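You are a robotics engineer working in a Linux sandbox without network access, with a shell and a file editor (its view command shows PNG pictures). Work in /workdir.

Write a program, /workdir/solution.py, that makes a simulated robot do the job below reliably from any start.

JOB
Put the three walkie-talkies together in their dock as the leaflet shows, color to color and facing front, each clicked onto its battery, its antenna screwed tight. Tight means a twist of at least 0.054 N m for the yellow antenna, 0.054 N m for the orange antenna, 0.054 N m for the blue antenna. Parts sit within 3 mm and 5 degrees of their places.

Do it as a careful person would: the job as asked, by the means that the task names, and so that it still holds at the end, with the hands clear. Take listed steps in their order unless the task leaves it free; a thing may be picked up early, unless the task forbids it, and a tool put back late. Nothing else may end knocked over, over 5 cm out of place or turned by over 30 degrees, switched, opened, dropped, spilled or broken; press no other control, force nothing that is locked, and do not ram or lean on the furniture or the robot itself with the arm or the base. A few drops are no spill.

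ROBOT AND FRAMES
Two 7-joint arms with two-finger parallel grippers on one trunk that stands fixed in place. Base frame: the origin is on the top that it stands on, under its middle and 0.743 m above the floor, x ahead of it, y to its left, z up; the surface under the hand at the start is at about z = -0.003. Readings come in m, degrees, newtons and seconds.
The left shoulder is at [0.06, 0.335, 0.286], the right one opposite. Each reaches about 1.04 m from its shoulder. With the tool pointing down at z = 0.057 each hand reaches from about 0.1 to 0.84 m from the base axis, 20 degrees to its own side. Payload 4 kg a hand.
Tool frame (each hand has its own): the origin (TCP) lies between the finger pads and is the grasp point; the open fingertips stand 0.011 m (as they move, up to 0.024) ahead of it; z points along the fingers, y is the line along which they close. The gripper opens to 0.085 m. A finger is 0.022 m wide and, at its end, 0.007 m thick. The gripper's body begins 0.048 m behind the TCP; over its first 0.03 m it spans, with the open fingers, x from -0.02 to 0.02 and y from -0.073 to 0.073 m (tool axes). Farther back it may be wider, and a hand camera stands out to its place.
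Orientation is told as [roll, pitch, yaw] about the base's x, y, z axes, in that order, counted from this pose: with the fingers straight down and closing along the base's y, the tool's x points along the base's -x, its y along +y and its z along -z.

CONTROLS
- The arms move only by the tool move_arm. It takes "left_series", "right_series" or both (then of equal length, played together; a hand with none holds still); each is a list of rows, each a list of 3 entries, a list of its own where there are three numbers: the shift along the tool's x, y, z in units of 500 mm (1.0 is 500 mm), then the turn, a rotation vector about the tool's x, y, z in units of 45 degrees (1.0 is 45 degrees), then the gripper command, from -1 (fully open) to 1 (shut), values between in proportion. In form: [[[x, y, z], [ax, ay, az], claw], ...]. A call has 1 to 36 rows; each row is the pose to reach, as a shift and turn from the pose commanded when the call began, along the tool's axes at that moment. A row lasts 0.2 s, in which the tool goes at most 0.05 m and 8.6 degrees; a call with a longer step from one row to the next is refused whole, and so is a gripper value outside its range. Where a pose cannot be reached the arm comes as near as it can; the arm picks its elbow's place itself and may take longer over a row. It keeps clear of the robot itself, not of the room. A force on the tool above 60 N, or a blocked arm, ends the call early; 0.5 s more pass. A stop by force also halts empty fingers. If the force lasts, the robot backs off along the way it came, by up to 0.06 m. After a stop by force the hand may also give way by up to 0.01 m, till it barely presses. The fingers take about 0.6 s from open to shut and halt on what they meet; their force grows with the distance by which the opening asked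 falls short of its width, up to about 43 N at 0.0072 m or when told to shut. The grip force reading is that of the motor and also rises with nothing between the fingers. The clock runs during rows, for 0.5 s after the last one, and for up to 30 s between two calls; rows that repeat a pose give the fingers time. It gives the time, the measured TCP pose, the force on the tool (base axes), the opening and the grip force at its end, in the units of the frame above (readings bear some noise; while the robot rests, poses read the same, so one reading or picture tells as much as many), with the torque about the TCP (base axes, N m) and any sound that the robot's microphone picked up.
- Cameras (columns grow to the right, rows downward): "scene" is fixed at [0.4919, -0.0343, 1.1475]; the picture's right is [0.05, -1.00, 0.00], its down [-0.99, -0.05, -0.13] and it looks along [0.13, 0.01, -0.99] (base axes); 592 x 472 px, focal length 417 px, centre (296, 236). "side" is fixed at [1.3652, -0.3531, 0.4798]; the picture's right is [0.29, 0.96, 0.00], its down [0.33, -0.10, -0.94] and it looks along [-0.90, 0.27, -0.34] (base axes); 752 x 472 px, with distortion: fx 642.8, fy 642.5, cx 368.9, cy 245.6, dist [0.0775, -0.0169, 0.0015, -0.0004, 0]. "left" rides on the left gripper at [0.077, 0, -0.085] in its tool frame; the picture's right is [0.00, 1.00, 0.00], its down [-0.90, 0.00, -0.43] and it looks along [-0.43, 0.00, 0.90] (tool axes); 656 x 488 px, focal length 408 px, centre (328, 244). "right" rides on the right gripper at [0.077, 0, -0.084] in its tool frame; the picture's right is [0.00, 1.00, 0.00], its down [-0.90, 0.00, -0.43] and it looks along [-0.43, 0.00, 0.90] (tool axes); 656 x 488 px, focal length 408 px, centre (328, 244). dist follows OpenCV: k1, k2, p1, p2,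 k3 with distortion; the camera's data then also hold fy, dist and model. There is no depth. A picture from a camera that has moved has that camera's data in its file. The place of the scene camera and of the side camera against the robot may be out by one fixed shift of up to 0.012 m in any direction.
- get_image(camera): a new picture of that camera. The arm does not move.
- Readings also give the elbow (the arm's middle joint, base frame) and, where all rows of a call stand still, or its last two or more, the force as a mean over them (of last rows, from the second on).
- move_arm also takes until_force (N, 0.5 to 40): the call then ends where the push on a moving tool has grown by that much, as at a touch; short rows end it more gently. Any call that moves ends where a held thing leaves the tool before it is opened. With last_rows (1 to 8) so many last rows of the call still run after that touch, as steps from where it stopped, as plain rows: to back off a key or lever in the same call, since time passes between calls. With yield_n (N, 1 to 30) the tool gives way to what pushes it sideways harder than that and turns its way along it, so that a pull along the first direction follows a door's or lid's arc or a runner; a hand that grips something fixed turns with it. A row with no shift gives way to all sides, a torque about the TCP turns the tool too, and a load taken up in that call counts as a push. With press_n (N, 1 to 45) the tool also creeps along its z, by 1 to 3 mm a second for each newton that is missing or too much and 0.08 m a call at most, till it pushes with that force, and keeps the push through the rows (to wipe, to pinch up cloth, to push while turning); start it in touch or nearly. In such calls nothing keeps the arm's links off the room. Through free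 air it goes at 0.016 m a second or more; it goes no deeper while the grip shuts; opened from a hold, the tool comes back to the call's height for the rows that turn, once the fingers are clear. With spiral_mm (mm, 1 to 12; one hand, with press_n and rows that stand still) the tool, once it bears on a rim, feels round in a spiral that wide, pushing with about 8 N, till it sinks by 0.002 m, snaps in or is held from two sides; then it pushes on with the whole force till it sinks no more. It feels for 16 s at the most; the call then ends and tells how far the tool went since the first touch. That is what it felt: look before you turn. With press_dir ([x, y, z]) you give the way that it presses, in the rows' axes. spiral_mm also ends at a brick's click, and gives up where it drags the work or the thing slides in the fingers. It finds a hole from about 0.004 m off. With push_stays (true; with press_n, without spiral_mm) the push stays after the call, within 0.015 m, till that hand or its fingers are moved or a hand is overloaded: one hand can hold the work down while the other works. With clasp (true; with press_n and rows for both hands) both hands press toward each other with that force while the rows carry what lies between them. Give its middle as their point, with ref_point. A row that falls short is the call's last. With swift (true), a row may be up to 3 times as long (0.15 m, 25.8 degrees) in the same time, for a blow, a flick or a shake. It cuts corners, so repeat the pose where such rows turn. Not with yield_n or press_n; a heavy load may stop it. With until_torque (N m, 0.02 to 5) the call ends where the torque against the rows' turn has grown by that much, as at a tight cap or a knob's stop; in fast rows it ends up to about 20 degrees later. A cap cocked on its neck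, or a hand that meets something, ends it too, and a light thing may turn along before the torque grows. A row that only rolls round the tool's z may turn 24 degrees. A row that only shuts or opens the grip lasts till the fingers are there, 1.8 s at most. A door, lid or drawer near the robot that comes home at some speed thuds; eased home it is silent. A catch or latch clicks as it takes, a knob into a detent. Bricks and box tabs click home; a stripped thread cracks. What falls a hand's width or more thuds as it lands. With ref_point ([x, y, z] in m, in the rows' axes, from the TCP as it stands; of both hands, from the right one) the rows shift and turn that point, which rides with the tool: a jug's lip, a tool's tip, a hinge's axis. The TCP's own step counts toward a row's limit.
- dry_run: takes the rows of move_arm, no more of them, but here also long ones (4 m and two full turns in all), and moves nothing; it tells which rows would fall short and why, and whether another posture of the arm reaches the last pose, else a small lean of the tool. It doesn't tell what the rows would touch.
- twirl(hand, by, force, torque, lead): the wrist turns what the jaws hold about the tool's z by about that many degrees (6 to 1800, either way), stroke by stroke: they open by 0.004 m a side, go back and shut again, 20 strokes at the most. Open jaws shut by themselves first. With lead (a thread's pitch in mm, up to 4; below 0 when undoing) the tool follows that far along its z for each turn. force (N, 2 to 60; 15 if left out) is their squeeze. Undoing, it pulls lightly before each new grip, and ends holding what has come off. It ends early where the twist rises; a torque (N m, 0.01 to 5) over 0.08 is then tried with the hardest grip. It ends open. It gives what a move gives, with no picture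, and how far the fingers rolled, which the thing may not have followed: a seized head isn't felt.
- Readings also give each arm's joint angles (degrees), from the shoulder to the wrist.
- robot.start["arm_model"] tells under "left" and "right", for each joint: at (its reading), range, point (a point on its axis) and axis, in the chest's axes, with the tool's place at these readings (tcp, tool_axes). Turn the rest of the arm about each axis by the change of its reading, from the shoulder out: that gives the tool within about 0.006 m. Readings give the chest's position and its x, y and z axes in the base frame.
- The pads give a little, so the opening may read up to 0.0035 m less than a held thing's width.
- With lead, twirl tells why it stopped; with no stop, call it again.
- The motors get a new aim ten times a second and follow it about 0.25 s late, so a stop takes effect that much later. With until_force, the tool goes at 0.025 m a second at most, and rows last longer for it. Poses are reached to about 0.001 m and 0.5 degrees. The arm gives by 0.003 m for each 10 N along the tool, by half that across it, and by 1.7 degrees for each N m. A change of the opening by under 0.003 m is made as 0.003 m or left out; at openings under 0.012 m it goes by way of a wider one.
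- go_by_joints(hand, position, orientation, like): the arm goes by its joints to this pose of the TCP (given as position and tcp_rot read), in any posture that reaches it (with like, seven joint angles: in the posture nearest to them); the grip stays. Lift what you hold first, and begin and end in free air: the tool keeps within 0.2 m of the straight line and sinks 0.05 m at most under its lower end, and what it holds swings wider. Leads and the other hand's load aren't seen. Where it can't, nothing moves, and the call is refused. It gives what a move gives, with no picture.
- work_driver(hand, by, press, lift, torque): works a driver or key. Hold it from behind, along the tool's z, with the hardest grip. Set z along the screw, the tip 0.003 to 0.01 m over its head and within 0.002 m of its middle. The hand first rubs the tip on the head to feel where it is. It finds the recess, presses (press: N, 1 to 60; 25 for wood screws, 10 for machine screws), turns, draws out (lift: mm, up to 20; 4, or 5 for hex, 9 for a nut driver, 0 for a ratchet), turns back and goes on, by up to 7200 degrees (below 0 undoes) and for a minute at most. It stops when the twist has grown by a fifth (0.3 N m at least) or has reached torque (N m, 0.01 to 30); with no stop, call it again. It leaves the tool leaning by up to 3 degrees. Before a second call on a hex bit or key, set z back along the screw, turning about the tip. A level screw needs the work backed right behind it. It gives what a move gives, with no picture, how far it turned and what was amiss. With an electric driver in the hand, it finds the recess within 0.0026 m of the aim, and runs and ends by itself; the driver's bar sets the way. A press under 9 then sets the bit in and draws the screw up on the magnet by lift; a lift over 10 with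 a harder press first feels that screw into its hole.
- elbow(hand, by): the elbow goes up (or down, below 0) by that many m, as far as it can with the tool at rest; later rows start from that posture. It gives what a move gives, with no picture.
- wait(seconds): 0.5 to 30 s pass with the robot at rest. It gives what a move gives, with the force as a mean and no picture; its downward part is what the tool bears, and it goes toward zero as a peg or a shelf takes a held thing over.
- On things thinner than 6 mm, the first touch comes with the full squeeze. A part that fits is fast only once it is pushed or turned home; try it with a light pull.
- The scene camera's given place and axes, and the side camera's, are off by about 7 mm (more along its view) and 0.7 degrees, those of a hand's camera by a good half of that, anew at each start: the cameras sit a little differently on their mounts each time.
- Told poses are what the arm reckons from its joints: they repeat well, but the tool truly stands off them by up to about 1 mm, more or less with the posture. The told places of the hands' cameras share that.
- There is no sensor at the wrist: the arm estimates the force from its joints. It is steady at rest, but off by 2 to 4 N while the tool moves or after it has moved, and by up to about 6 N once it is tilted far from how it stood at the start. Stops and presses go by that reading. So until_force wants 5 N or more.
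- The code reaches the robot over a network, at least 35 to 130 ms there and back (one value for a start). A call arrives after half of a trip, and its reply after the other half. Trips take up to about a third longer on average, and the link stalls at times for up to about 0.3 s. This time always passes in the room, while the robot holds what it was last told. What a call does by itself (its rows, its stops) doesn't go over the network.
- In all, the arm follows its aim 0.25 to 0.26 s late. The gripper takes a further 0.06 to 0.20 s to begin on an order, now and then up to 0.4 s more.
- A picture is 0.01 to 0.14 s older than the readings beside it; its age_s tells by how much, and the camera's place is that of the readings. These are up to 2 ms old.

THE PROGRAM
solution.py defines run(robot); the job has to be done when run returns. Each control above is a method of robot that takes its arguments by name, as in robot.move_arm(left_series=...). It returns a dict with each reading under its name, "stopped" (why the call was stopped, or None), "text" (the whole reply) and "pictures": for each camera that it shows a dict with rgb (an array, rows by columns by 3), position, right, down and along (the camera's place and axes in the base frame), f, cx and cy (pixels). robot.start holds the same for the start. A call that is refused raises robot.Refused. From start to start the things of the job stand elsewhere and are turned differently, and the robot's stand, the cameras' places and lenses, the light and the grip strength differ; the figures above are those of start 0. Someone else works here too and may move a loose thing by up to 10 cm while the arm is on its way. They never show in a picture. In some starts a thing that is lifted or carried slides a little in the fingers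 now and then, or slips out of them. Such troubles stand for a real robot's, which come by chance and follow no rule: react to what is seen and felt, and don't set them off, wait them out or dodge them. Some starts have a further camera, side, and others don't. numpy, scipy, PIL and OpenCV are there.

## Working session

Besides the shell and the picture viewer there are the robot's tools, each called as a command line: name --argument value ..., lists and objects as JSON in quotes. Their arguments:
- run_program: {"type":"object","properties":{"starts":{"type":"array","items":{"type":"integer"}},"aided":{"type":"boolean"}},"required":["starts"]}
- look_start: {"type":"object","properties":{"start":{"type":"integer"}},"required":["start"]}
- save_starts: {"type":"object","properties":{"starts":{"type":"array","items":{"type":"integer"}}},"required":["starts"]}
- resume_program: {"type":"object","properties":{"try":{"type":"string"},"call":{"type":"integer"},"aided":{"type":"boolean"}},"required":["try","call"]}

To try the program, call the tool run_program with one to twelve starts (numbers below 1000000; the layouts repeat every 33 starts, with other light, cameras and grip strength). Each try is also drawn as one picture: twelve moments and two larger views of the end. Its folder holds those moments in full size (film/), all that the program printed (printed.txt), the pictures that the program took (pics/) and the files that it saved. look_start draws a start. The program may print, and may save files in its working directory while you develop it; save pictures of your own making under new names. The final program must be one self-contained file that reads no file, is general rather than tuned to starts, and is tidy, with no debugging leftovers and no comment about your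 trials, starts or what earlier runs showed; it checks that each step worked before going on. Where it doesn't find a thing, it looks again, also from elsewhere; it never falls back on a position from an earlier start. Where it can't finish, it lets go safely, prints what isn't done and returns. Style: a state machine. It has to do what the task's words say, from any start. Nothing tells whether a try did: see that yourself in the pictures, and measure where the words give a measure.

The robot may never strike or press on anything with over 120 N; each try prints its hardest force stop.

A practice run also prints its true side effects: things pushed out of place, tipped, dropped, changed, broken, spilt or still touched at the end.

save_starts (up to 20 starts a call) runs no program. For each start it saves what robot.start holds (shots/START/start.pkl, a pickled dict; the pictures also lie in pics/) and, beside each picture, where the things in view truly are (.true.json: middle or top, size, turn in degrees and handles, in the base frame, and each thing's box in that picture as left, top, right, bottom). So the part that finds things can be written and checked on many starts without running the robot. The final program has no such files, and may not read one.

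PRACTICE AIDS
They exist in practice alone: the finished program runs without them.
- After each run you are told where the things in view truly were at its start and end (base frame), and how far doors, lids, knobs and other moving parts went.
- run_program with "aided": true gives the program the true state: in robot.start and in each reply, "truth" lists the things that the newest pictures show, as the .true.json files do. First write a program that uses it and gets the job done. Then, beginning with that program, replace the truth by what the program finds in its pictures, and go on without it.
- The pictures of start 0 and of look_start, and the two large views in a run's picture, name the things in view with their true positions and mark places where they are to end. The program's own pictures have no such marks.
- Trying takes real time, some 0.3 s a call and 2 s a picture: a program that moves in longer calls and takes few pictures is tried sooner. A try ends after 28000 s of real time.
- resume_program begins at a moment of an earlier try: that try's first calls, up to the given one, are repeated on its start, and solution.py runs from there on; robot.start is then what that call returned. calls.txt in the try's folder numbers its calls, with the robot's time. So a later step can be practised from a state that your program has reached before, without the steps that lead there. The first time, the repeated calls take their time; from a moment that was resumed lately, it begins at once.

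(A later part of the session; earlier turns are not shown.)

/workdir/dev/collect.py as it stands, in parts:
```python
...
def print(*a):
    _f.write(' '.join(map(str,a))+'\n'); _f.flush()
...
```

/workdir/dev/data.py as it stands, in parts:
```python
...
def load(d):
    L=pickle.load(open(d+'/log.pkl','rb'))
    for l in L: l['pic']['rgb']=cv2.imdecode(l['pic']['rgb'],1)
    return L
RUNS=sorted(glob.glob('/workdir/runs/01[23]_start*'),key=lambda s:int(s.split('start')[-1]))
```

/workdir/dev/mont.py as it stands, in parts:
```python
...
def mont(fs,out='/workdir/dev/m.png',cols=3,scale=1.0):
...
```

```bash
cd /workdir && cat dev/src/20_vision.py dev/src/40_arm.py
```

```text
# ---------------------------------------------------------------- pictures

HUES = {"yellow": (49, 14), "orange": (18, 12), "blue": (218, 20)}
FINGERS = 255


def camera_pose(picture):
    axes = np.column_stack([picture["right"], picture["down"], picture["along"]])
    return shift(picture["position"]) @ turn(Rotation.from_matrix(axes).as_rotvec())


def fill(canvas, outline, value):
    cv2.fillConvexPoly(canvas, np.round(outline * 8).astype(np.int32), value, shift=3)


def sample(image, pixels, how=cv2.INTER_LINEAR):
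    pixels = np.asarray(pixels, np.float32)
    return cv2.remap(image, pixels[..., 0], pixels[..., 1], how, borderMode=cv2.BORDER_REPLICATE)


class View:
    """One picture, white-balanced, with maps of where the three colours and dark things are."""

    def __init__(self, picture, arm=None):
        self.arm, self.told = arm, camera_pose(picture)
        self.focal, self.centre = picture["f"], np.array([picture["cx"], picture["cy"]]) - 0.5
        rgb = np.asarray(picture["rgb"])
        if "dist" in picture:
            lens = np.array([[self.focal, 0, picture["cx"]], [0, self.focal, picture["cy"]], Z])
            rgb = cv2.undistort(rgb, lens, np.asarray(picture["dist"], float))
        self.size = np.array(rgb.shape[1::-1])
        self.grey = cv2.cvtColor(rgb, cv2.COLOR_RGB2GRAY)
        self.rgb = cv2.GaussianBlur(rgb.astype(np.float32) / 255, (0, 0), 0.8) + 0.002
        self.fingers = np.zeros(rgb.shape[:2], np.uint8)
        self.balance(self.mask_fingers() if arm else np.ones(3))
        self.map_colours()

    @property
    def pose(self):
        return self.told @ self.arm.lens_error if self.arm else self.told

    def project(self, points, pose=None):
        pose = self.pose if pose is None else pose
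        local = (points - pose[:3, 3]) @ pose[:3, :3]
        return self.centre + self.focal * local[..., :2] / np.maximum(local[..., 2:], 0.01)

    def rays(self, pixels):
        flat = (np.asarray(pixels) - self.centre) / self.focal
        return unit(np.insert(flat, 2, 1.0, axis=-1)) @ self.pose[:3, :3].T

    def on_level(self, pixels, height):
        rays, eye = self.rays(pixels), self.pose[:3, 3]
        return eye + rays * (height - eye[2]) / np.minimum(rays[..., 2:], -0.05)

    def shows(self, pixels, margin=2):
        inside = ((pixels > margin) & (pixels < self.size - 1 - margin)).all(-1)
        column, row = np.moveaxis(np.clip(pixels, 0, self.size - 1).round().astype(int), -1, 0)
        return inside & (self.fingers[row, column] == 0)

    def mask_fingers(self):
        """Mark the fingers, and return the colour of their grey pads as a first white."""
        tip, pad = fingertip_lead(self.arm.opening), self.arm.opening / 2
        sections = [(0.011, pad, pad + 0.007, tip), (0.011, pad, pad + 0.014, tip - 0.013),
                    (0.011, pad, pad + 0.016, tip - 0.038), (0.016, pad, pad + 0.031, tip - 0.041),
                    (0.02, pad - 0.002, pad + 0.032, tip - 0.055), (0.02, 0.006, pad / 3 + 0.06, -0.075)]
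        greys = []
        for side in (-1, 1):
            for pair in zip(sections, sections[1:]):
                corners = np.array([(x, side * y, z) for half, inner, outer, z in pair
                                    for x in (-half, half) for y in (inner, outer)])
                pixels = self.project(apply(self.arm.pose, corners))
                fill(self.fingers, cv2.convexHull(np.float32(pixels)), FINGERS)
            face = box(np.array([0.011]), side * (pad + np.linspace(0.002, 0.0045, 3)),
                       tip - np.linspace(0.02, 0.034, 8), "grey").corners
            greys.extend(sample(self.rgb, self.project(apply(self.arm.pose, face))[None])[0])
        self.fingers = cv2.dilate(self.fingers, np.ones((9, 9), np.uint8))
        return np.median(greys, axis=0) * [0.94, 1, 1.09]

    def balance(self, white):
        pixels = self.rgb[::4, ::4][self.fingers[::4, ::4] == 0]
        pixels = np.log(pixels[(pixels.min(1) > 0.15) & (pixels.max(1) < 0.95)])
        casts, cast = pixels - pixels.mean(1, keepdims=True), np.log(white) - np.log(white).mean()
        for _ in range(3):
            near = casts[np.linalg.norm(casts - cast, axis=1) < 0.1]
            if len(near) > 600:
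                cast = np.median(near, axis=0)
        self.rgb /= np.exp(cast).astype(np.float32)

    def map_colours(self):
        hue, purity, self.light = cv2.split(cv2.cvtColor(self.rgb, cv2.COLOR_RGB2HSV))
        lit = ramp(self.light, 0.08, 0.16)
        wooden = ((hue < 65) & (purity > 0.2) & (purity < 0.66) & (self.light > 0.3)
                  & (self.fingers == 0))[::3, ::3]
        unlike_top = 1.0
        if wooden.mean() > 0.08:
            top_hue, top_purity = np.median(hue[::3, ::3][wooden]), np.median(purity[::3, ::3][wooden])
            unlike_top = ramp(np.hypot((hue - top_hue) / 70, np.maximum(purity - top_purity, 0)), 0.1, 0.22)
        self.paint = {}
        for colour, (middle, half) in HUES.items():
            off = np.abs((hue - middle + 180) % 360 - 180)
            strong = ramp(purity, 0.3, 0.5) if colour == "blue" else ramp(purity, 0.35, 0.6) * unlike_top
            self.paint[colour] = np.float32(ramp(off, half + 4, half) * strong * lit)


Outline = namedtuple("Outline", "thing finish corners pixels")


def draw(view, things):
    """The outlines of the things' pieces, far to near, and a picture of their numbers (from 1)."""
    camera, outlines = view.pose, []
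    eye = camera[:3, 3]
    for thing in sorted(things, key=lambda t: (t.kind != "dock", -np.linalg.norm(t.middle - eye))):
        if (thing.middle - eye) @ camera[:3, 2] < 0.04:
            continue
        local_eye = between(thing.pose, camera)[:3, 3]
        body, *fittings = thing.pieces
        sides = [(local_eye - piece.corners[0]) @ piece.facing > 0 for piece in fittings]
        for piece in ([p for p, near in zip(fittings, sides) if not near and len(p.corners) > 4]
                      + [body] + [p for p, near in zip(fittings, sides) if near]):
            corners = np.maximum(piece.corners, [-1, -1, thing.sunk_to - thing.pose[2, 3]])
            pixels = view.project(apply(thing.pose, corners), camera)
            hull = cv2.convexHull(np.float32(pixels), returnPoints=False)[:, 0]
            finish = thing.colour if piece.finish == "paint" else piece.finish
            outlines.append(Outline(thing, finish, corners[hull], pixels[hull]))
    numbers = np.zeros_like(view.fingers)
    for number, outline in enumerate(outlines, 1):
        fill(numbers, outline.pixels, number)
    return outlines, numbers | view.fingers


Edges = namedtuple("Edges", "points normals targets weights")


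def edge_points(view, thing, others):
    """Points along the thing's visible edges, with their outward normals and both finishes."""
    outlines, numbers = draw(view, [thing, *others])
    finishes = np.full(256, "other", dtype="<U6")
    finishes[1:len(outlines) + 1] = [outline.finish for outline in outlines]
    found = []
    for number, outline in enumerate(outlines, 1):
        if outline.thing is not thing:
            continue
        sides = np.roll(outline.pixels, -1, 0) - outline.pixels
        lengths = np.linalg.norm(sides, axis=1)
        ends = np.cumsum(lengths)
        along = np.arange(0.01, ends[-1], max(4.0, ends[-1] / 200))
        side = np.searchsorted(ends, along)
        share = (1 - (ends[side] - along) / lengths[side])[:, None]
        points = outline.corners[side] * (1 - share) + np.roll(outline.corners, -1, 0)[side] * share
        found.append((points, unit(sides[side, ::-1] * [1, -1]), np.full(len(side), number)))
    if not found:
        return np.zeros((0, 3)), np.zeros((0, 2)), finishes[:0], finishes[:0]
    points, normals, own = map(np.concatenate, zip(*found))
    pixels = view.project(apply(thing.pose, points))
    inner, outer = sample(numbers, [pixels - 2 * normals, pixels + 2.5 * normals], cv2.INTER_NEAREST)
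    keep = view.shows(pixels, 4) & (inner == own) & (outer != FINGERS) & (
        (finishes[outer] != finishes[own]) | (outer == 0))
    return points[keep], normals[keep], finishes[own[keep]], finishes[outer[keep]]


def match_edges(view, thing, others, reach):
    """Where each edge point is found in the picture, within `reach` pixels along its normal."""
    points, normals, inner, outer = edge_points(view, thing, others)
    if len(points) < 6:
        return Edges(points[:0], normals[:0], np.zeros(0), np.zeros(0))
    pixels = view.project(apply(thing.pose, points))
    offsets = np.arange(-reach - 3, reach + 4)
    probes = pixels[:, None] + normals[:, None] * offsets[:, None]
    rgb, light = sample(view.rgb, probes), sample(view.light, probes)
    step = np.linalg.norm(rgb[:, 3:-1] - rgb[:, 1:-3], axis=-1)
    fitting = ramp(light[:, 4:] / light[:, :-4], 1.0, 1.4)
    for colour in set(COLOURS) & (set(inner) | set(outer)):
        paint = sample(view.paint[colour], probes) * np.sqrt(light / light.max(1, keepdims=True))
        fall = paint[:, :-4] - paint[:, 4:]
        fitting[outer == colour] = ramp(-fall[outer == colour], -0.05, 0.4)
        fitting[inner == colour] = ramp(fall[inner == colour], -0.05, 0.4)
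    peaks = (step[:, 1:-1] >= step[:, :-2]) & (step[:, 1:-1] > step[:, 2:])
    strength = (step / (step + 0.06) * fitting * view.shows(probes[:, 2:-2]))[:, 1:-1] * peaks
    offsets, rows = offsets[3:-3], np.arange(len(points))

    expected = np.zeros(len(points))
    if reach > 6:
        shifts = np.array(list(itertools.product(offsets[::2], repeat=2)))
        moved = shifts[np.hypot(*shifts.T) <= reach] @ normals.T
        support = cv2.dilate(np.float32(strength), np.ones((1, 5), np.uint8))
        votes = support[rows, moved.round().astype(int) + reach].sum(1)
        expected = moved[np.argmax(votes * (1 - 0.15 * np.abs(moved).max(1) / reach))]
    best = np.argmax(strength / (1 + ((offsets - expected[:, None]) / 4) ** 2), axis=1)
    before, at, after = (step[rows, best + i] for i in range(3))
    fine = np.clip(0.5 * (after - before) / np.maximum(2 * at - before - after, 1e-6), -0.5, 0.5)
    return Edges(points, normals, dot(normals, pixels) + offsets[best] + fine, strength[rows, best])


def refine(thing, views, others, leeway, reaches=(10, 4, 3), axes=None, lens_leeway=None):
    """Move the thing until its edges meet those in the views; returns the share that do.

    `leeway` tells how far its middle may shift along, and it may turn about, the given axes (the
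    base's if None). With `lens_leeway` the mounting error of the views' camera is fitted too.
    """
    pivot = np.eye(4) if axes is None else axes.copy()
    pivot[:3, 3] = thing.middle
    rest = between(pivot, thing.pose)
    scale = np.r_[leeway, np.zeros(6) if lens_leeway is None else lens_leeway]
    free, state = np.flatnonzero(scale), np.zeros(12)
    if lens_leeway is not None:
        state[6:] = step_of(views[0].arm.lens_error) / scale[6:]

    def errors(state):
        step = state * scale
        pose = pivot @ nudge(step[:6]) @ rest
        cameras = [view.pose if lens_leeway is None else view.told @ nudge(step[6:]) for view in views]
        return np.concatenate([dot(e.normals, view.project(apply(pose, e.points), camera)) - e.targets
                               for view, camera, e in zip(views, cameras, edges)])

    for reach in reaches:
        edges = [match_edges(view, thing, others, reach) for view in views]
        trust = np.concatenate([e.weights for e in edges])
        if len(trust) == 0:
            return 0.0
        for tolerance in (reach / 2, reach / 4, 1.0):
            error = errors(state)
            slopes = np.array([errors(state + 0.01 * np.eye(12)[i]) - error for i in free]) / 0.01
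            weighted = slopes * trust / (1 + (error / max(tolerance, 1.0)) ** 2) ** 2 / 4
            state[free] -= np.linalg.solve(weighted @ slopes.T + np.eye(len(free)),
                                           weighted @ error + state[free])
        thing.pose = pivot @ nudge((state * scale)[:6]) @ rest
        if lens_leeway is not None:
            views[0].arm.lens_error = nudge((state * scale)[6:])
    return float(np.mean((np.abs(errors(state)) < 1.6) & (trust > 0.2)))


# ---------------------------------------------------------------- arms

WIDE_OPEN = 0.085


def fingertip_lead(opening):
    """How far the fingertips stand ahead of the TCP; they swing on links of 57.5 mm."""
    return np.sqrt(0.0575 ** 2 - (0.037 - (WIDE_OPEN - opening) / 2) ** 2) - 0.033


def hand_balls(opening):
    """Balls that cover fingers, gripper, camera and wrist, in the tool frame."""
    tip, pad = fingertip_lead(opening), opening / 2
    finger = [(0.0075, pad + 0.004, tip - 0.0035, 0.0045), (0, pad + 0.004, tip - 0.0035, 0.0045),
              (0.007, pad + 0.005, tip - 0.012, 0.0055), (0.006, pad + 0.007, tip - 0.021, 0.007),
              (0.006, pad + 0.008, tip - 0.033, 0.008), (0.004, pad + 0.019, tip - 0.051, 0.014),
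              (0.008, pad / 2 + 0.02, -0.06, 0.013), (0, pad / 3 + 0.044, -0.072, 0.018),
              (0, 0.035, -0.095, 0.03)]
    balls = {(sx * x, sy * y, z, r) for x, y, z, r in finger for sx in (-1, 1) for sy in (-1, 1)}
    balls |= {(0, 0, -0.105, 0.043), (0, 0, -0.15, 0.05), (0, 0, -0.2, 0.05), (0, 0, -0.255, 0.055),
              (0, 0, -0.31, 0.065), (0.055, 0, -0.12, 0.025)}
    for side in (-1, 1):
        balls |= {(0.083, side * 0.01, -0.098, 0.028), (0.058, side * 0.025, -0.17, 0.035)}
    return np.array(sorted(balls))


class Arm:
    """One arm: its readings, what it can reach, and its moves."""

    def __init__(self, robot, side):
        self.robot, self.side = robot, side
        model = robot.start["arm_model"][side]
        joints = np.array(model["point"] + [model["tcp"]])
        self.shoulder = joints[1] + robot.start["chest position"]
        self.upper, self.fore, self.hand = np.linalg.norm(joints[3::2] - joints[1:7:2], axis=1)
        self.roll_sign = np.sign(np.dot(model["axis"][6], joints[7] - joints[5]))
        self.asked_opening = WIDE_OPEN
        self.lens_error = np.eye(4)
        self.calibrated = False
        self.note(robot.start)

    def note(self, reply):
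        def reading(name):
            return np.array(reply[f"{self.side}_{name}"])

        tilt = Rotation.from_euler("xyz", reading("tcp_rot"), degrees=True).as_rotvec()
        self.pose = shift(reading("position")) @ turn(tilt) @ TOOL_DOWN
        self.joints = reading("joint angles") * DEG
        self.force, self.moment = reading("contact_force"), reading("moment")
        self.opening = float(reading("opening"))
        self.stopped, self.heard = reply["stopped"], str(reply.get("heard", ""))

    def posture(self, poses):
        """Shoulder-to-wrist distance, heading and three wrist angles with the elbow up."""
        tool_x, tool_z = poses[..., :3, 0], poses[..., :3, 2]
        wrist = poses[..., :3, 3] - self.hand * tool_z - self.shoulder
        stretch, heading = np.linalg.norm(wrist, axis=-1), bearing(wrist)
        cosine = (stretch ** 2 + self.fore ** 2 - self.upper ** 2) / (2 * stretch * self.fore)
        slope = np.arcsin(wrist[..., 2] / stretch) - np.arccos(np.clip(cosine, -1, 1))
        outward = unit(wrist * [1, 1, 0])
        forearm = outward * np.cos(slope)[..., None] + Z * np.sin(slope)[..., None]
        hinge = unit(np.cross(forearm, tool_z))
        return (stretch, heading, angle_about(forearm, np.cross(Z, outward), hinge),
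                angle_about(hinge, forearm, tool_z),
                angle_about(tool_z, np.cross(tool_z, hinge), tool_x))

    def strain(self, poses, slack=0.0):
        """How awkward each pose is: 0 at ease, infinite out of reach. Slack widens the limits."""
        stretch, heading, swing, bend, roll = self.posture(poses)
        longest = self.upper + self.fore
        loads = np.stack([(stretch - longest + 0.06) / 0.048, (0.31 - stretch) / 0.052,
                          (np.abs(heading) - 130 * DEG) / (40 * DEG),
                          (np.abs(swing) - 60 * DEG) / (55 * DEG),
                          (bend - 98 * DEG) / (15 * DEG), (32 * DEG - bend) / (20 * DEG),
                          (np.abs(roll) - 150 * DEG) / (22 * DEG)])
        cost = (np.maximum(loads, 0) ** 2).sum(0) + 0.6 * ramp(np.abs(roll), np.pi / 2, np.pi) ** 2
        return np.where(loads.max(0) > 1 + slack, np.inf, cost)

    def to_polar(self, pose):
        """A pose as radius, heading and height about the shoulder, lean (two numbers) and yaw."""
        offset = pose[:3, 3] - self.shoulder
        local = turn(-Z * bearing(offset)) @ pose
        lean = unit(np.cross(-Z, local[:3, 2])) * np.arccos(np.clip(-local[2, 2], -1, 1))
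        yaw = bearing((turn(-lean) @ local)[:3, 0])
        return np.array([np.hypot(*offset[:2]), bearing(offset), offset[2], *lean[:2], yaw])

    def from_polar(self, polar):
        radius, heading, height, lean_x, lean_y, yaw = polar
        return (shift(self.shoulder) @ turn(Z * heading) @ shift([radius, 0, height])
                @ turn([lean_x, lean_y, 0]) @ turn(Z * (yaw + np.pi)) @ TOOL_DOWN)

    def routes(self, goal):
        """Ways round the shoulder to the goal that the joints allow, the lowest first."""
        first, last = self.to_polar(self.pose), self.to_polar(goal)
        near = wrap(last[5] - first[5])
        for rise, upright in itertools.product((None, 0, 0.04, 0.08, 0.14, 0.2, 0.27), (0, 1)):
            for spin in (near, near - np.sign(near) * 2 * np.pi):
                last[5] = first[5] + spin
                corners = np.array([first, first, (first + last) / 2, last, last])
                if rise is not None:
                    corners[1:4, 2] = max(first[2], last[2]) + rise
                if upright:
                    corners[2, 3:5] = 0
                way = [first]
                for start, end in zip(corners, corners[1:]):
                    count = np.abs((end - start) / [0.03, 0.03 / end[0], 0.03, 0.1, 0.1, 0.12]).max()
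                    way.extend(np.linspace(start, end, int(np.ceil(count)) + 1)[1:])
                way = np.array([self.from_polar(polar) for polar in way])
                roll = np.unwrap(np.r_[self.roll_sign * self.joints[6], self.posture(way)[4]])
                if abs(roll[-1]) < 182 * DEG and np.isfinite(self.strain(way[2:], 0.2)).all():
                    yield way

    def rows(self, poses, start):
        steps = [step_of(between(start, pose)) for pose in poses]
        claw = float(np.clip(1 - 2 * self.asked_opening / WIDE_OPEN, -1, 1))
        return {f"{self.side}_series": [[(step[:3] / 0.5).tolist(),
                                         (step[3:] / (45 * DEG)).tolist(), claw] for step in steps]}

    def follow(self, corners, stride=0.045, swing=8.3 * DEG, **options):
        """Go in straight lines through the poses; False if the move was stopped."""
        poses = [self.pose]
        for corner in corners:
            start = poses[-1]
            count = max(1, int(np.ceil(np.max(np.divide(gap(start, corner), (stride, swing))))))
            step = step_of(between(start, corner))
            poses += [start @ nudge(step * (i + 1) / count) for i in range(count)]
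        for i in range(1, len(poses), 36):
            self.note(self.robot.move_arm(**self.rows(poses[i:i + 36], poses[i - 1]), **options))
            if self.stopped:
                return False
        return True

    def can_follow(self, way):
        picks = np.unique(np.linspace(0, len(way) - 1, 24).round().astype(int))
        return "short" not in self.robot.dry_run(**self.rows(way[picks], self.pose))["text"]

    def set_fingers(self, opening):
        self.asked_opening = opening
        self.follow([self.pose])

    def raise_elbow(self):
        self.note(self.robot.elbow(hand=self.side, by=0.25))

    def rest(self):
        self.note(self.robot.wait(seconds=0.5))
```

```bash
cd /workdir && cat dev/collect.py dev/data.py dev/off.py dev/mont.py dev/tab.py dev/ortho.py; python3 dev/tab.py
```

```text
import pickle, time
_f=open('dbg.txt','w')
def print(*a):
    _f.write(' '.join(map(str,a))+'\n'); _f.flush()
LENS=shift([0.077,0,-0.085])@np.array([[0,-0.9031,-0.4295,0],[1,0,0,0],[0,-0.4295,0.9031,0],[0,0,0,1]])
def run(robot):
    t0=time.time()
    A={s:Arm(robot,s) for s in('left','right')}; T={}; log=[]
    def snap(c,tag):
        o=robot.get_image(camera=c)
        for t in o['truth']: T[t['name']]=t
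        log.append(dict(pic=dict(o['pictures'][c]),cam=c,tag=tag,T=dict(T),tool=A[c].pose if c in A else None,opening=A[c].opening if c in A else None))
    for t in robot.start['truth']: T[t['name']]=t
    def blocks():
        B=[Block(np.eye(4),[-.1,-.06,0],[.06,.06,1])]+[Block(shift(a.shoulder),[-.06,-.06,-.3],[.06,.06,.1]) for a in A.values()]
        for t in T.values():
            s=np.array(t['size'])/2
            if t['tilt']>45: s=np.array([.05,.05,.016])
            B.append(Block(shift(t['centre'])@turn(Z*t['yaw']*DEG),-s,s))
        return B
    def travel(a,goal):
        for way in a.routes(goal):
            c=clearance(way,hand_balls(a.asked_opening),blocks())
            if c.min()>=min(0.02,c[0],c[-1])-0.001:
                t1=time.time()
                if not a.can_follow(way): print('dry',robot.dry_run(**a.rows(way[-1:],a.pose))['text']); continue
                t2=time.time()
                a.follow(way[1:]); print(a.side,a.stopped,np.round(gap(a.pose,goal),4),np.round(a.joints/DEG),np.round(np.array(a.posture(a.pose))[1:]/DEG),round(t2-t1,1),round(time.time()-t0)); return True
        print('no route'); return False
    def park(a):
        if abs(a.joints[2])>50*DEG:
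            try: a.raise_elbow(); print('elbow',np.round(a.joints/DEG),a.stopped,round(time.time()-t0))
            except robot.Refused as e: print(e)
        travel(a,a.from_polar([0.38,np.sign(a.shoulder[1])*60*DEG,0.1,0,0,np.clip(a.to_polar(a.pose)[5],-1.5,1.5)]))
    def look(a,target,dist,tag,yaw=None,lean=(0,0,0)):
        P=[];pen=[]
        for y in np.arange(24)*15*DEG:
            for k in (0,15,30,-15):
                out=unit((np.array(target)-a.shoulder)*[1,1,0])
                R=turn(np.cross(out,Z)*k*DEG)@turn(Z*y)@TOOL_DOWN@turn(np.array(lean)*DEG)
                P.append(shift(target)@R@shift(-apply(LENS,np.array([[0,-0.08*dist,dist]]))[0]))
                pen.append(abs(k)/15+(abs(wrap(y-yaw))*3 if yaw is not None else gap(P[-1],a.pose)[1]*0.3))
        P=np.array(P); c=a.strain(P)+pen+np.where(clearance(P,hand_balls(0.085),blocks())<0.015,np.inf,0)
        if np.isfinite(c.min()) and travel(a,P[c.argmin()]): snap(a.side,tag)
    for a in A.values(): a.follow([shift(Z*max(0.001,0.36-a.pose[2,3]))@a.pose]); park(a)
    snap('scene','park')
    if 'side' in robot.start['pictures']: snap('side','park')
    d=T['walkie-talkie dock']; D=shift(d['centre'])@turn(Z*d['yaw']*DEG)@shift(Z*0.021)
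    for s in ('right','left'):
        a=A[s]
        if s=='right':
            look(a,apply(D,np.array([[0,0.05,0]]))[0],0.52,'high'); y=bearing(-a.pose[:3,0])
            look(a,apply(D,np.array([[-0.1,0.12,0]]))[0],0.52,'high',y)
            look(a,apply(D,np.array([[-0.2,0.15,0]]))[0],0.52,'high',y)
        az=bearing(D[:3,3]-a.shoulder)+np.pi
        sg=1 if a.to_polar(a.pose)[5]>0 else -1
        for y,dist,lean in ((100,0.28,(0,0,0)),(50,0.2,(15,0,0)),(0,0.26,(0,22,0)),(-50,0.2,(-15,0,0)),(-100,0.18,(0,0,0))):
            look(a,D[:3,3],dist,'cal',az+sg*y*DEG,lean)
        kinds=('battery','antenna') if s=='right' else ('walkie-talkie',)
        c=np.mean([t['centre'] for n,t in T.items() if n.endswith(kinds)],0)
        look(a,c,0.38,'tray'); y=bearing(-a.pose[:3,0])
        for i,col in enumerate(('yellow','orange','blue')):
            a.asked_opening=(0.085,0.055,0.035)[i]
            look(a,T[col+' '+kinds[-1 if i==2 else 0]]['centre'],0.21,'near',y+sg*(i+1)*50*DEG)
        a.asked_opening=0.085
        if s=='right': park(a)
    for l in log: l['pic']['rgb']=cv2.imencode('.png',l['pic']['rgb'])[1]
    pickle.dump(log,open('log.pkl','wb')); print('real',time.time()-t0)
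import pickle,glob,cv2,numpy as np
def load(d):
    L=pickle.load(open(d+'/log.pkl','rb'))
    for l in L: l['pic']['rgb']=cv2.imdecode(l['pic']['rgb'],1)
    return L
RUNS=sorted(glob.glob('/workdir/runs/01[23]_start*'),key=lambda s:int(s.split('start')[-1]))
# offline helpers: from off import *
import sys,glob,types; sys.path.insert(0,'/workdir/dev')
src=''.join(open(f).read() for f in sorted(glob.glob('/workdir/dev/src/*.py')))
open('/tmp/sol_off.py','w').write(src); sys.path.insert(0,'/tmp')
import sol_off as S
from sol_off import *
from data import *; from mont import mont
np.set_printoptions(precision=2,suppress=True,linewidth=170)
def views_of(L):
    A={s:types.SimpleNamespace(lens_error=np.eye(4),side=s,calibrated=False) for s in('left','right')}
    for l in L:
        a=A.get(l['cam'])
        if a: a.pose=l['tool']; a.opening=l['opening']; a.lens_error=l.get('lens',a.lens_error)
        l['v']=View(l['pic'],a)
    return A
def true_thing(T,name):
    t=T[name]; P=shift(t['centre'])@turn(Z*t['yaw']*DEG)
    if 'dock' in name: return Thing('dock',None,P@shift(Z*.021))
    col,k=name.split(); k='radio' if k.startswith('walk') else k
    if t['tilt']>45: P=P@turn(X*np.pi/2)
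    th=Thing(k,col,P@shift(-Z*t['size'][2]/2))
    if k=='antenna' and th.pose[2,3]<0.02 and t['tilt']<10: th.sunk_to=th.pose[2,3]+0.012
    return th
NAMES=[f'{c} {k}' for k in('battery','walkie-talkie','antenna') for c in COLOURS]
def overlay(v,things,z=1,crop=None):
    im=np.uint8(np.clip(v.rgb*255,0,255)); im=cv2.resize(im,None,fx=z,fy=z,interpolation=cv2.INTER_CUBIC)
    c,_=cv2.findContours(v.fingers,cv2.RETR_LIST,cv2.CHAIN_APPROX_SIMPLE); cv2.drawContours(im,[k*z for k in c],-1,(255,0,255),1)
    for t in things:
        p,n,_,_=edge_points(v,t,[o for o in things if o is not t])
        for q in v.project(apply(t.pose,p)): cv2.circle(im,tuple(np.round((q+.5)*z-.5).astype(int).tolist()),1,(0,255,0),-1)
    if crop is not None:
        c=((v.project(crop[0])+.5)*z).astype(int); r=crop[1]*z; im=cv2.getRectSubPix(im,(2*r,2*r),(float(c[0]),float(c[1])))
    return im
def calib(L,A):
    out={}
    for s in A:
        V=[l for l in L if l['cam']==s and l['tag']=='cal']
        if len(V)<3: continue
        d=true_thing(V[0]['T'],'walkie-talkie dock'); p0=d.pose.copy()
        q=refine(d,[l['v'] for l in V],[],[.01,.01,.01,0,0,.05],(16,8,4,3),lens_leeway=[.003,.003,.004,.006,.006,.006])
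        out[s]=(d,q,step_of(between(p0,d.pose)))
    return out
import sys
from PIL import Image, ImageDraw
def mont(fs,out='/workdir/dev/m.png',cols=3,scale=1.0):
    ims=[Image.open(f).convert('RGB') if isinstance(f,str) else Image.fromarray(f) for f in fs]
    w=max(i.width for i in ims);h=max(i.height for i in ims);rows=-(-len(ims)//cols)
    W=Image.new('RGB',(w*min(cols,len(ims)),h*rows))
    for k,i in enumerate(ims):
        W.paste(i,(w*(k%cols),h*(k//cols)))
        if isinstance(fs[k],str): ImageDraw.Draw(W).text((w*(k%cols)+3,h*(k//cols)+3),fs[k].split('/')[-1],fill=(255,0,255))
    if scale!=1: W=W.resize((int(W.width*scale),int(W.height*scale)),Image.LANCZOS)
    W.save(out)
if __name__=='__main__':
    mont(sys.argv[3:],cols=int(sys.argv[1]),scale=float(sys.argv[2]))
import json,glob,pickle,numpy as np
def truth(s):
    T={}
    for f in glob.glob(f'/workdir/shots/{s}/pics/*.true.json'):
        for t in json.load(open(f))['things']: T[t['name']]=t
    return T
if __name__=='__main__':
  for s in range(33):
    T=truth(s); d=pickle.load(open(f'shots/{s}/start.pkl','rb'))
    sc=d['pictures']['scene']
    def f(n):
        if n not in T: return '--'
        t=T[n]; return '(%.2f %.2f %d%s)'%(t['centre'][0],t['centre'][1],t['yaw'],' T%d'%t['tilt'] if t['tilt'] else '')
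    print(s,'cam',sc['position'].round(2),sc['along'].round(2),sc['f'],'side' in d['pictures'],'dock',f('walkie-talkie dock'),'leaf',f('walkie-talkie leaflet'),'wt',f('walkie-talkie tray'),'bt',f('battery tray'), len(T))
    print('    W',*[f(c+' walkie-talkie') for c in('yellow','orange','blue')],'B',*[f(c+' battery') for c in('yellow','orange','blue')],'A',*[f(c+' antenna') for c in('yellow','orange','blue')])
import numpy as np, cv2, pickle
def proj(pic,P):
    d=np.asarray(P)-pic['position']; z=d@pic['along']
    return np.stack([pic['cx']+pic['f']*(d@pic['right'])/z,pic['cy']+pic['f']*(d@pic['down'])/z],-1)
def ortho(pic,c,yaw,z,w,h,res=0.00025,grid=0.01):
    xs=np.arange(-w/2,w/2,res); ys=np.arange(h/2,-h/2,-res); X,Y=np.meshgrid(xs,ys); a=np.radians(yaw)
    P=np.stack([c[0]+X*np.cos(a)-Y*np.sin(a),c[1]+X*np.sin(a)+Y*np.cos(a),0*X+z],-1)
    uv=(proj(pic,P)-0.5).astype(np.float32); im=cv2.remap(pic['rgb'],uv[...,0],uv[...,1],cv2.INTER_CUBIC)
    for gx in np.arange(-30,31)*grid:
        for gy in np.arange(-30,31)*grid:
            cv2.circle(im,(int(round((gx+w/2)/res)),int(round((h/2-gy)/res))),1 if (gx or gy) else 3,(0,255,0),-1)
    return im
0 cam [ 0.49 -0.03  1.15] [ 0.13  0.01 -0.99] 417.3 True dock (0.40 0.02 136) leaf (0.47 -0.41 128) wt (0.21 0.21 146) bt (0.62 -0.12 133) 13
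    W (0.20 0.11 -125 T90) (0.20 0.21 60 T90) (0.29 0.27 146) B (0.60 -0.09 133) (0.54 -0.15 133) (0.67 -0.06 -50) A (0.72 -0.09 133) (0.65 -0.15 133) (0.59 -0.21 133)
1 cam [0.83 0.25 1.39] [-0.25 -0.23 -0.94] 648.4 True dock (0.40 -0.06 131) leaf (0.35 -0.50 141) wt (0.27 0.21 128) bt (0.62 -0.20 139) 13
    W (0.22 0.14 128) (0.25 0.21 139 T90) (0.35 0.24 128) B (0.59 -0.18 139) (0.53 -0.23 86) (0.65 -0.12 139) A (0.71 -0.17 139) (0.65 -0.23 139) (0.60 -0.30 139)
2 cam [1.14 0.92 0.52] [-0.55 -0.74 -0.39] 548.3 True dock (0.49 0.20 89) leaf (0.23 -0.05 84) wt -- bt (0.57 -0.09 91) 12
    W (0.47 0.55 91 T90) (0.55 0.56 76) (0.62 0.48 76) B (0.57 -0.06 91) (0.48 -0.06 91) (0.67 -0.07 -150) A (0.65 -0.14 91) (0.57 -0.14 91) (0.48 -0.14 91)
3 cam [0.66 0.88 0.41] [-0.1  -0.95 -0.28] 524.9 True dock (0.45 -0.04 133) leaf (0.43 -0.45 122) wt (0.29 0.21 133) bt (0.68 -0.21 122) 13
    W (0.27 0.12 134 T90) (0.29 0.21 27 T90) (0.38 0.24 133) B (0.65 -0.18 128) (0.59 -0.23 122) (0.71 -0.14 -146) A (0.77 -0.21 122) (0.70 -0.25 122) (0.63 -0.30 122)
4 cam [0.65 0.8  0.57] [-0.12 -0.87 -0.47] 507.8 True dock (0.41 -0.08 132) leaf (0.44 -0.47 123) wt (0.25 0.21 132) bt -- 12
    W (0.21 0.14 132) (0.23 0.24 132) (0.34 0.25 132) B (0.63 -0.22 133) (0.56 -0.28 133) (0.67 -0.16 123) A (0.74 -0.22 133) (0.68 -0.28 133) (0.62 -0.34 133)
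5 cam [0.26 0.07 1.19] [ 0.22 -0.05 -0.97] 466.7 True dock (0.41 -0.07 141) leaf (0.39 -0.46 131) wt (0.23 0.19 140) bt -- 12
    W (0.19 0.10 140) (0.20 0.21 140) (0.30 0.23 140) B (0.65 -0.16 -51) (0.56 -0.21 134) (0.68 -0.09 134) A (0.74 -0.15 134) (0.68 -0.21 134) (0.62 -0.27 134)
6 cam [0.08 0.16 1.11] [ 0.06  0.03 -1.  ] 431.2 True dock (0.08 0.18 -177) leaf (0.33 -0.13 -179) wt -- bt (0.40 0.27 173) 12
    W (-0.14 0.13 -175) (-0.21 0.21 -175) (-0.15 0.29 -129 T90) B (0.37 0.26 -154) (0.36 0.19 173) (0.36 0.37 -56) A (0.46 0.35 173) (0.45 0.26 173) (0.44 0.18 173)
7 cam [0.68 0.22 1.05] [-0.03 -0.12 -0.99] 466.7 True dock (0.48 0.21 93) leaf (0.26 -0.02 101) wt -- bt (0.56 -0.11 91) 12
    W (0.45 0.45 94) (0.53 0.52 94) (0.62 0.46 94) B (0.55 -0.09 -92) (0.47 -0.08 91) (0.62 -0.07 -146) A (0.64 -0.16 91) (0.56 -0.16 91) (0.47 -0.16 91)
8 cam [1.3  0.66 0.34] [-0.77 -0.6  -0.19] 511.2 True dock (0.47 0.15 86) leaf (0.21 -0.03 69) wt (0.56 0.45 82) bt (0.53 -0.10 85) 13
    W (0.47 0.43 82) (0.57 0.48 82) (0.64 0.41 82) B (0.52 -0.05 145) (0.45 -0.06 85) (0.62 -0.07 85) A (0.61 -0.15 85) (0.53 -0.14 85) (0.44 -0.14 85)
9 cam [0.82 0.09 1.04] [-0.29 -0.19 -0.94] 531.1 True dock (0.33 -0.05 134) leaf (0.39 -0.47 131) wt (0.19 0.18 136) bt (0.57 -0.21 135) 13
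    W (0.15 0.10 136) (0.19 0.19 -61 T90) (0.28 0.21 -55 T90) B (0.55 -0.17 -20) (0.48 -0.24 135) (0.60 -0.12 135) A (0.66 -0.18 135) (0.60 -0.24 135) (0.54 -0.30 135)
10 cam [1.67 1.21 0.78] [-0.62 -0.69 -0.37] 648.4 True dock (0.47 0.05 95) leaf (0.27 -0.29 89) wt (0.50 0.38 104) bt (0.55 -0.23 95) 13
    W (0.42 0.33 104) (0.49 0.41 104) (0.58 0.37 104) B (0.53 -0.21 77) (0.46 -0.20 95) (0.62 -0.19 -21) A (0.64 -0.27 95) (0.56 -0.27 95) (0.47 -0.28 95)
11 cam [0.81 0.21 1.03] [-0.25 -0.18 -0.95] 532.9 True dock (0.50 0.15 84) leaf (0.25 -0.06 87) wt -- bt (0.52 -0.12 89) 12
    W (0.49 0.39 106) (0.55 0.47 106) (0.63 0.43 -53 T90) B (0.52 -0.10 -85) (0.43 -0.10 37) (0.61 -0.09 89) A (0.60 -0.17 89) (0.52 -0.16 89) (0.43 -0.16 89)
12 cam [1.19 0.69 0.52] [-0.65 -0.63 -0.42] 529.9 True dock (0.47 0.17 88) leaf (0.25 -0.10 86) wt -- bt (0.52 -0.15 80) 12
    W (0.45 0.41 93) (0.52 0.45 -162 T90) (0.62 0.42 93) B (0.53 -0.12 80) (0.45 -0.09 41) (0.61 -0.13 80) A (0.60 -0.21 80) (0.51 -0.20 80) (0.43 -0.18 80)
13 cam [0.81 0.19 1.4 ] [-0.23 -0.19 -0.95] 648.4 True dock (0.40 -0.05 140) leaf (0.47 -0.47 153) wt -- bt -- 11
    W (0.16 0.10 142) (0.17 0.21 142) (0.27 0.24 142) B (0.66 -0.20 136) (0.60 -0.28 130) (0.72 -0.14 136) A (0.78 -0.20 136) (0.72 -0.26 136) (0.66 -0.32 136)
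14 cam [ 0.56 -0.23  1.14] [ 0.1   0.13 -0.99] 399.6 True dock (0.42 -0.08 136) leaf (0.38 -0.48 119) wt -- bt (0.68 -0.25 155) 12
    W (0.18 0.10 37 T90) (0.21 0.20 164 T90) (0.31 0.21 126) B (0.65 -0.24 155) (0.61 -0.32 155) (0.70 -0.18 -173) A (0.76 -0.20 155) (0.72 -0.27 155) (0.68 -0.35 155)
15 cam [1.49 0.37 0.41] [-0.6  -0.73 -0.33] 413.7 True dock -- leaf (0.67 -0.58 87) wt -- bt -- 10
    W (0.95 -0.04 78) (1.06 -0.02 46 T90) (1.12 -0.08 78) B (0.99 -0.51 145) (0.92 -0.50 86) (1.09 -0.52 86) A (1.09 -0.60 86) (1.00 -0.59 86) (0.92 -0.58 86)
16 cam [0.83 0.16 1.08] [-0.28 -0.22 -0.93] 576.5 True dock (0.41 -0.06 131) leaf (0.39 -0.49 130) wt (0.28 0.18 133) bt (0.68 -0.27 123) 13
    W (0.24 0.10 133) (0.26 0.20 133) (0.37 0.22 133) B (0.68 -0.26 109) (0.59 -0.28 123) (0.73 -0.19 123) A (0.77 -0.26 123) (0.70 -0.30 123) (0.63 -0.35 123)
17 cam [0.88 0.08 1.05] [-0.27 -0.16 -0.95] 446.9 True dock (0.45 -0.04 135) leaf (0.43 -0.45 135) wt (0.26 0.21 122) bt -- 12
    W (0.19 0.16 -83 T90) (0.25 0.24 122) (0.35 0.23 122) B (0.68 -0.21 85) (0.61 -0.25 139) (0.75 -0.13 -4) A (0.78 -0.17 139) (0.73 -0.24 139) (0.67 -0.30 139)
18 cam [0.32 0.08 1.12] [ 0.19 -0.12 -0.97] 438.0 True dock (0.41 -0.07 140) leaf (0.44 -0.44 124) wt -- bt (0.69 -0.23 136) 12
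    W (0.20 0.07 148) (0.19 0.17 148) (0.29 0.21 148) B (0.69 -0.21 10) (0.61 -0.26 136) (0.72 -0.14 136) A (0.78 -0.20 136) (0.72 -0.26 136) (0.67 -0.32 136)
19 cam [1.47 1.02 0.58] [-0.64 -0.69 -0.34] 648.4 True dock (0.51 0.12 85) leaf (0.28 -0.23 90) wt -- bt (0.56 -0.17 82) 12
    W (0.46 0.42 18 T90) (0.57 0.47 -177 T90) (0.64 0.46 102) B (0.57 -0.13 82) (0.49 -0.12 82) (0.65 -0.16 139) A (0.64 -0.22 82) (0.56 -0.21 82) (0.47 -0.20 82)
20 cam [0.89 0.3  1.38] [-0.26 -0.24 -0.94] 648.4 True dock (0.44 -0.07 140) leaf (0.45 -0.46 141) wt (0.22 0.17 161) bt (0.71 -0.23 140) 13
    W (0.22 0.08 161) (0.23 0.15 57 T90) (0.28 0.24 161) B (0.68 -0.21 140) (0.64 -0.29 91) (0.74 -0.14 140) A (0.80 -0.19 140) (0.74 -0.26 140) (0.69 -0.32 140)
21 cam [ 0.63 -0.16  1.12] [-0.04 -0.06 -1.  ] 435.0 True dock (0.35 -0.11 131) leaf (0.33 -0.51 118) wt -- bt (0.61 -0.32 141) 12
    W (0.17 0.07 -47 T90) (0.20 0.17 32 T90) (0.27 0.21 135) B (0.57 -0.31 -145) (0.53 -0.36 141) (0.64 -0.23 141) A (0.70 -0.28 141) (0.64 -0.35 141) (0.59 -0.41 141)
22 cam [0.68 0.95 0.34] [-0.14 -0.96 -0.24] 489.3 True dock (0.42 -0.05 138) leaf (0.50 -0.45 123) wt (0.22 0.22 149) bt (0.69 -0.19 130) 13
    W (0.20 0.13 149) (0.19 0.23 149) (0.29 0.30 58 T90) B (0.67 -0.14 -41) (0.60 -0.22 130) (0.73 -0.11 130) A (0.78 -0.17 130) (0.72 -0.23 130) (0.65 -0.28 130)
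23 cam [ 0.35 -0.    1.16] [ 0.15 -0.03 -0.99] 501.1 True dock (0.42 -0.08 136) leaf (0.33 -0.46 139) wt -- bt (0.63 -0.20 137) 12
    W (0.23 0.07 147) (0.23 0.17 147) (0.32 0.20 138 T90) B (0.60 -0.18 137) (0.55 -0.24 137) (0.64 -0.12 89) A (0.72 -0.17 137) (0.66 -0.24 137) (0.60 -0.30 137)
24 cam [1.36 1.07 0.62] [-0.63 -0.69 -0.37] 648.4 True dock (0.45 0.16 89) leaf (0.21 -0.02 89) wt -- bt (0.50 -0.12 93) 12
    W (0.40 0.52 145 T90) (0.51 0.51 62) (0.56 0.42 -32 T90) B (0.49 -0.08 93) (0.41 -0.08 93) (0.58 -0.08 93) A (0.58 -0.16 93) (0.50 -0.16 93) (0.41 -0.16 93)
25 cam [0.86 0.18 1.08] [-0.22 -0.2  -0.95] 532.0 True dock (0.45 -0.02 135) leaf (0.48 -0.42 127) wt -- bt (0.70 -0.20 148) 12
    W (0.20 0.11 -42 T90) (0.22 0.23 121 T90) (0.33 0.24 140) B (0.70 -0.19 -4) (0.63 -0.25 148) (0.72 -0.11 148) A (0.79 -0.15 148) (0.74 -0.22 148) (0.70 -0.29 148)
26 cam [ 0.48 -0.07  1.11] [ 0.    0.07 -1.  ] 401.4 True dock (0.32 -0.02 138) leaf (0.41 -0.45 148) wt -- bt (0.55 -0.14 137) 12
    W (0.14 0.14 137) (0.16 0.22 -73 T90) (0.23 0.26 10 T90) B (0.52 -0.12 137) (0.46 -0.18 137) (0.58 -0.06 137) A (0.64 -0.11 137) (0.58 -0.17 137) (0.52 -0.24 137)
27 cam [ 1.38 -0.32  0.49] [-0.86  0.36 -0.35] 602.7 True dock (0.50 0.16 95) leaf (0.25 -0.20 104) wt -- bt (0.60 -0.15 90) 12
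    W (0.44 0.41 108) (0.52 0.48 14 T90) (0.60 0.46 108) B (0.59 -0.11 -42) (0.51 -0.12 90) (0.68 -0.12 90) A (0.68 -0.20 90) (0.60 -0.20 90) (0.51 -0.20 90)
28 cam [0.69 0.31 1.07] [-0.15 -0.38 -0.91] 541.4 True dock (0.43 0.00 132) leaf (0.51 -0.41 134) wt (0.27 0.27 129) bt -- 12
    W (0.22 0.19 129) (0.25 0.29 129) (0.35 0.29 129) B (0.67 -0.16 129) (0.59 -0.20 46) (0.73 -0.11 129) A (0.78 -0.17 129) (0.72 -0.22 129) (0.65 -0.28 129)
29 cam [0.75 0.02 1.07] [-0.17 -0.02 -0.98] 436.2 True dock (0.47 0.22 94) leaf (0.23 -0.06 98) wt -- bt (0.56 -0.09 88) 12
    W (0.41 0.48 92) (0.48 0.54 -60 T90) (0.58 0.49 92) B (0.56 -0.06 88) (0.48 -0.05 88) (0.65 -0.06 88) A (0.65 -0.14 88) (0.56 -0.14 88) (0.48 -0.13 88)
30 cam [ 0.8  -0.02  1.07] [-0.2   0.05 -0.98] 498.6 True dock (0.49 0.20 90) leaf (0.28 -0.05 82) wt -- bt (0.56 -0.06 89) 12
    W (0.49 0.52 126 T90) (0.58 0.53 19 T90) (0.65 0.51 94) B (0.55 -0.04 -174) (0.47 -0.02 89) (0.65 -0.03 89) A (0.64 -0.10 89) (0.56 -0.10 89) (0.47 -0.10 89)
31 cam [ 1.36 -0.01  0.51] [-0.89 -0.13 -0.43] 596.3 True dock (0.40 -0.07 131) leaf (0.36 -0.49 137) wt -- bt (0.65 -0.28 125) 12
    W (0.22 0.10 132) (0.25 0.18 22 T90) (0.33 0.23 98 T90) B (0.63 -0.25 125) (0.56 -0.30 125) (0.69 -0.20 125) A (0.74 -0.26 125) (0.67 -0.31 125) (0.60 -0.36 125)
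32 cam [ 0.77 -0.4   1.04] [-0.3   0.19 -0.93] 547.6 True dock (0.53 -0.11 6) leaf (0.31 0.14 19) wt -- bt (0.24 -0.19 15) 12
    W (0.84 0.02 -84 T90) (0.88 -0.08 84 T90) (0.83 -0.16 -1) B (0.28 -0.18 15) (0.22 -0.10 -112) (0.27 -0.25 128) A (0.22 -0.29 15) (0.20 -0.20 15) (0.17 -0.12 15)
```

```bash
cd /workdir && python3 -c "
import sys; sys.path.insert(0,'dev')
from data import *; from mont import mont
L=load(RUNS[4]); print(RUNS[4],[ (l['cam'],l['tag']) for l in L])
mont([l['pic']['rgb'] for l in L][:20],cols=5,scale=0.55)
"
```

```text
/workdir/runs/013_start9 [('scene', 'park'), ('side', 'park'), ('right', 'high'), ('right', 'high'), ('right', 'cal'), ('right', 'cal'), ('right', 'cal'), ('right', 'cal'), ('right', 'cal'), ('right', 'tray'), ('right', 'near'), ('right', 'near'), ('right', 'near'), ('left', 'cal'), ('left', 'cal'), ('left', 'cal'), ('left', 'cal'), ('left', 'cal'), ('left', 'tray'), ('left', 'near'), ('left', 'near'), ('left', 'near')]
```

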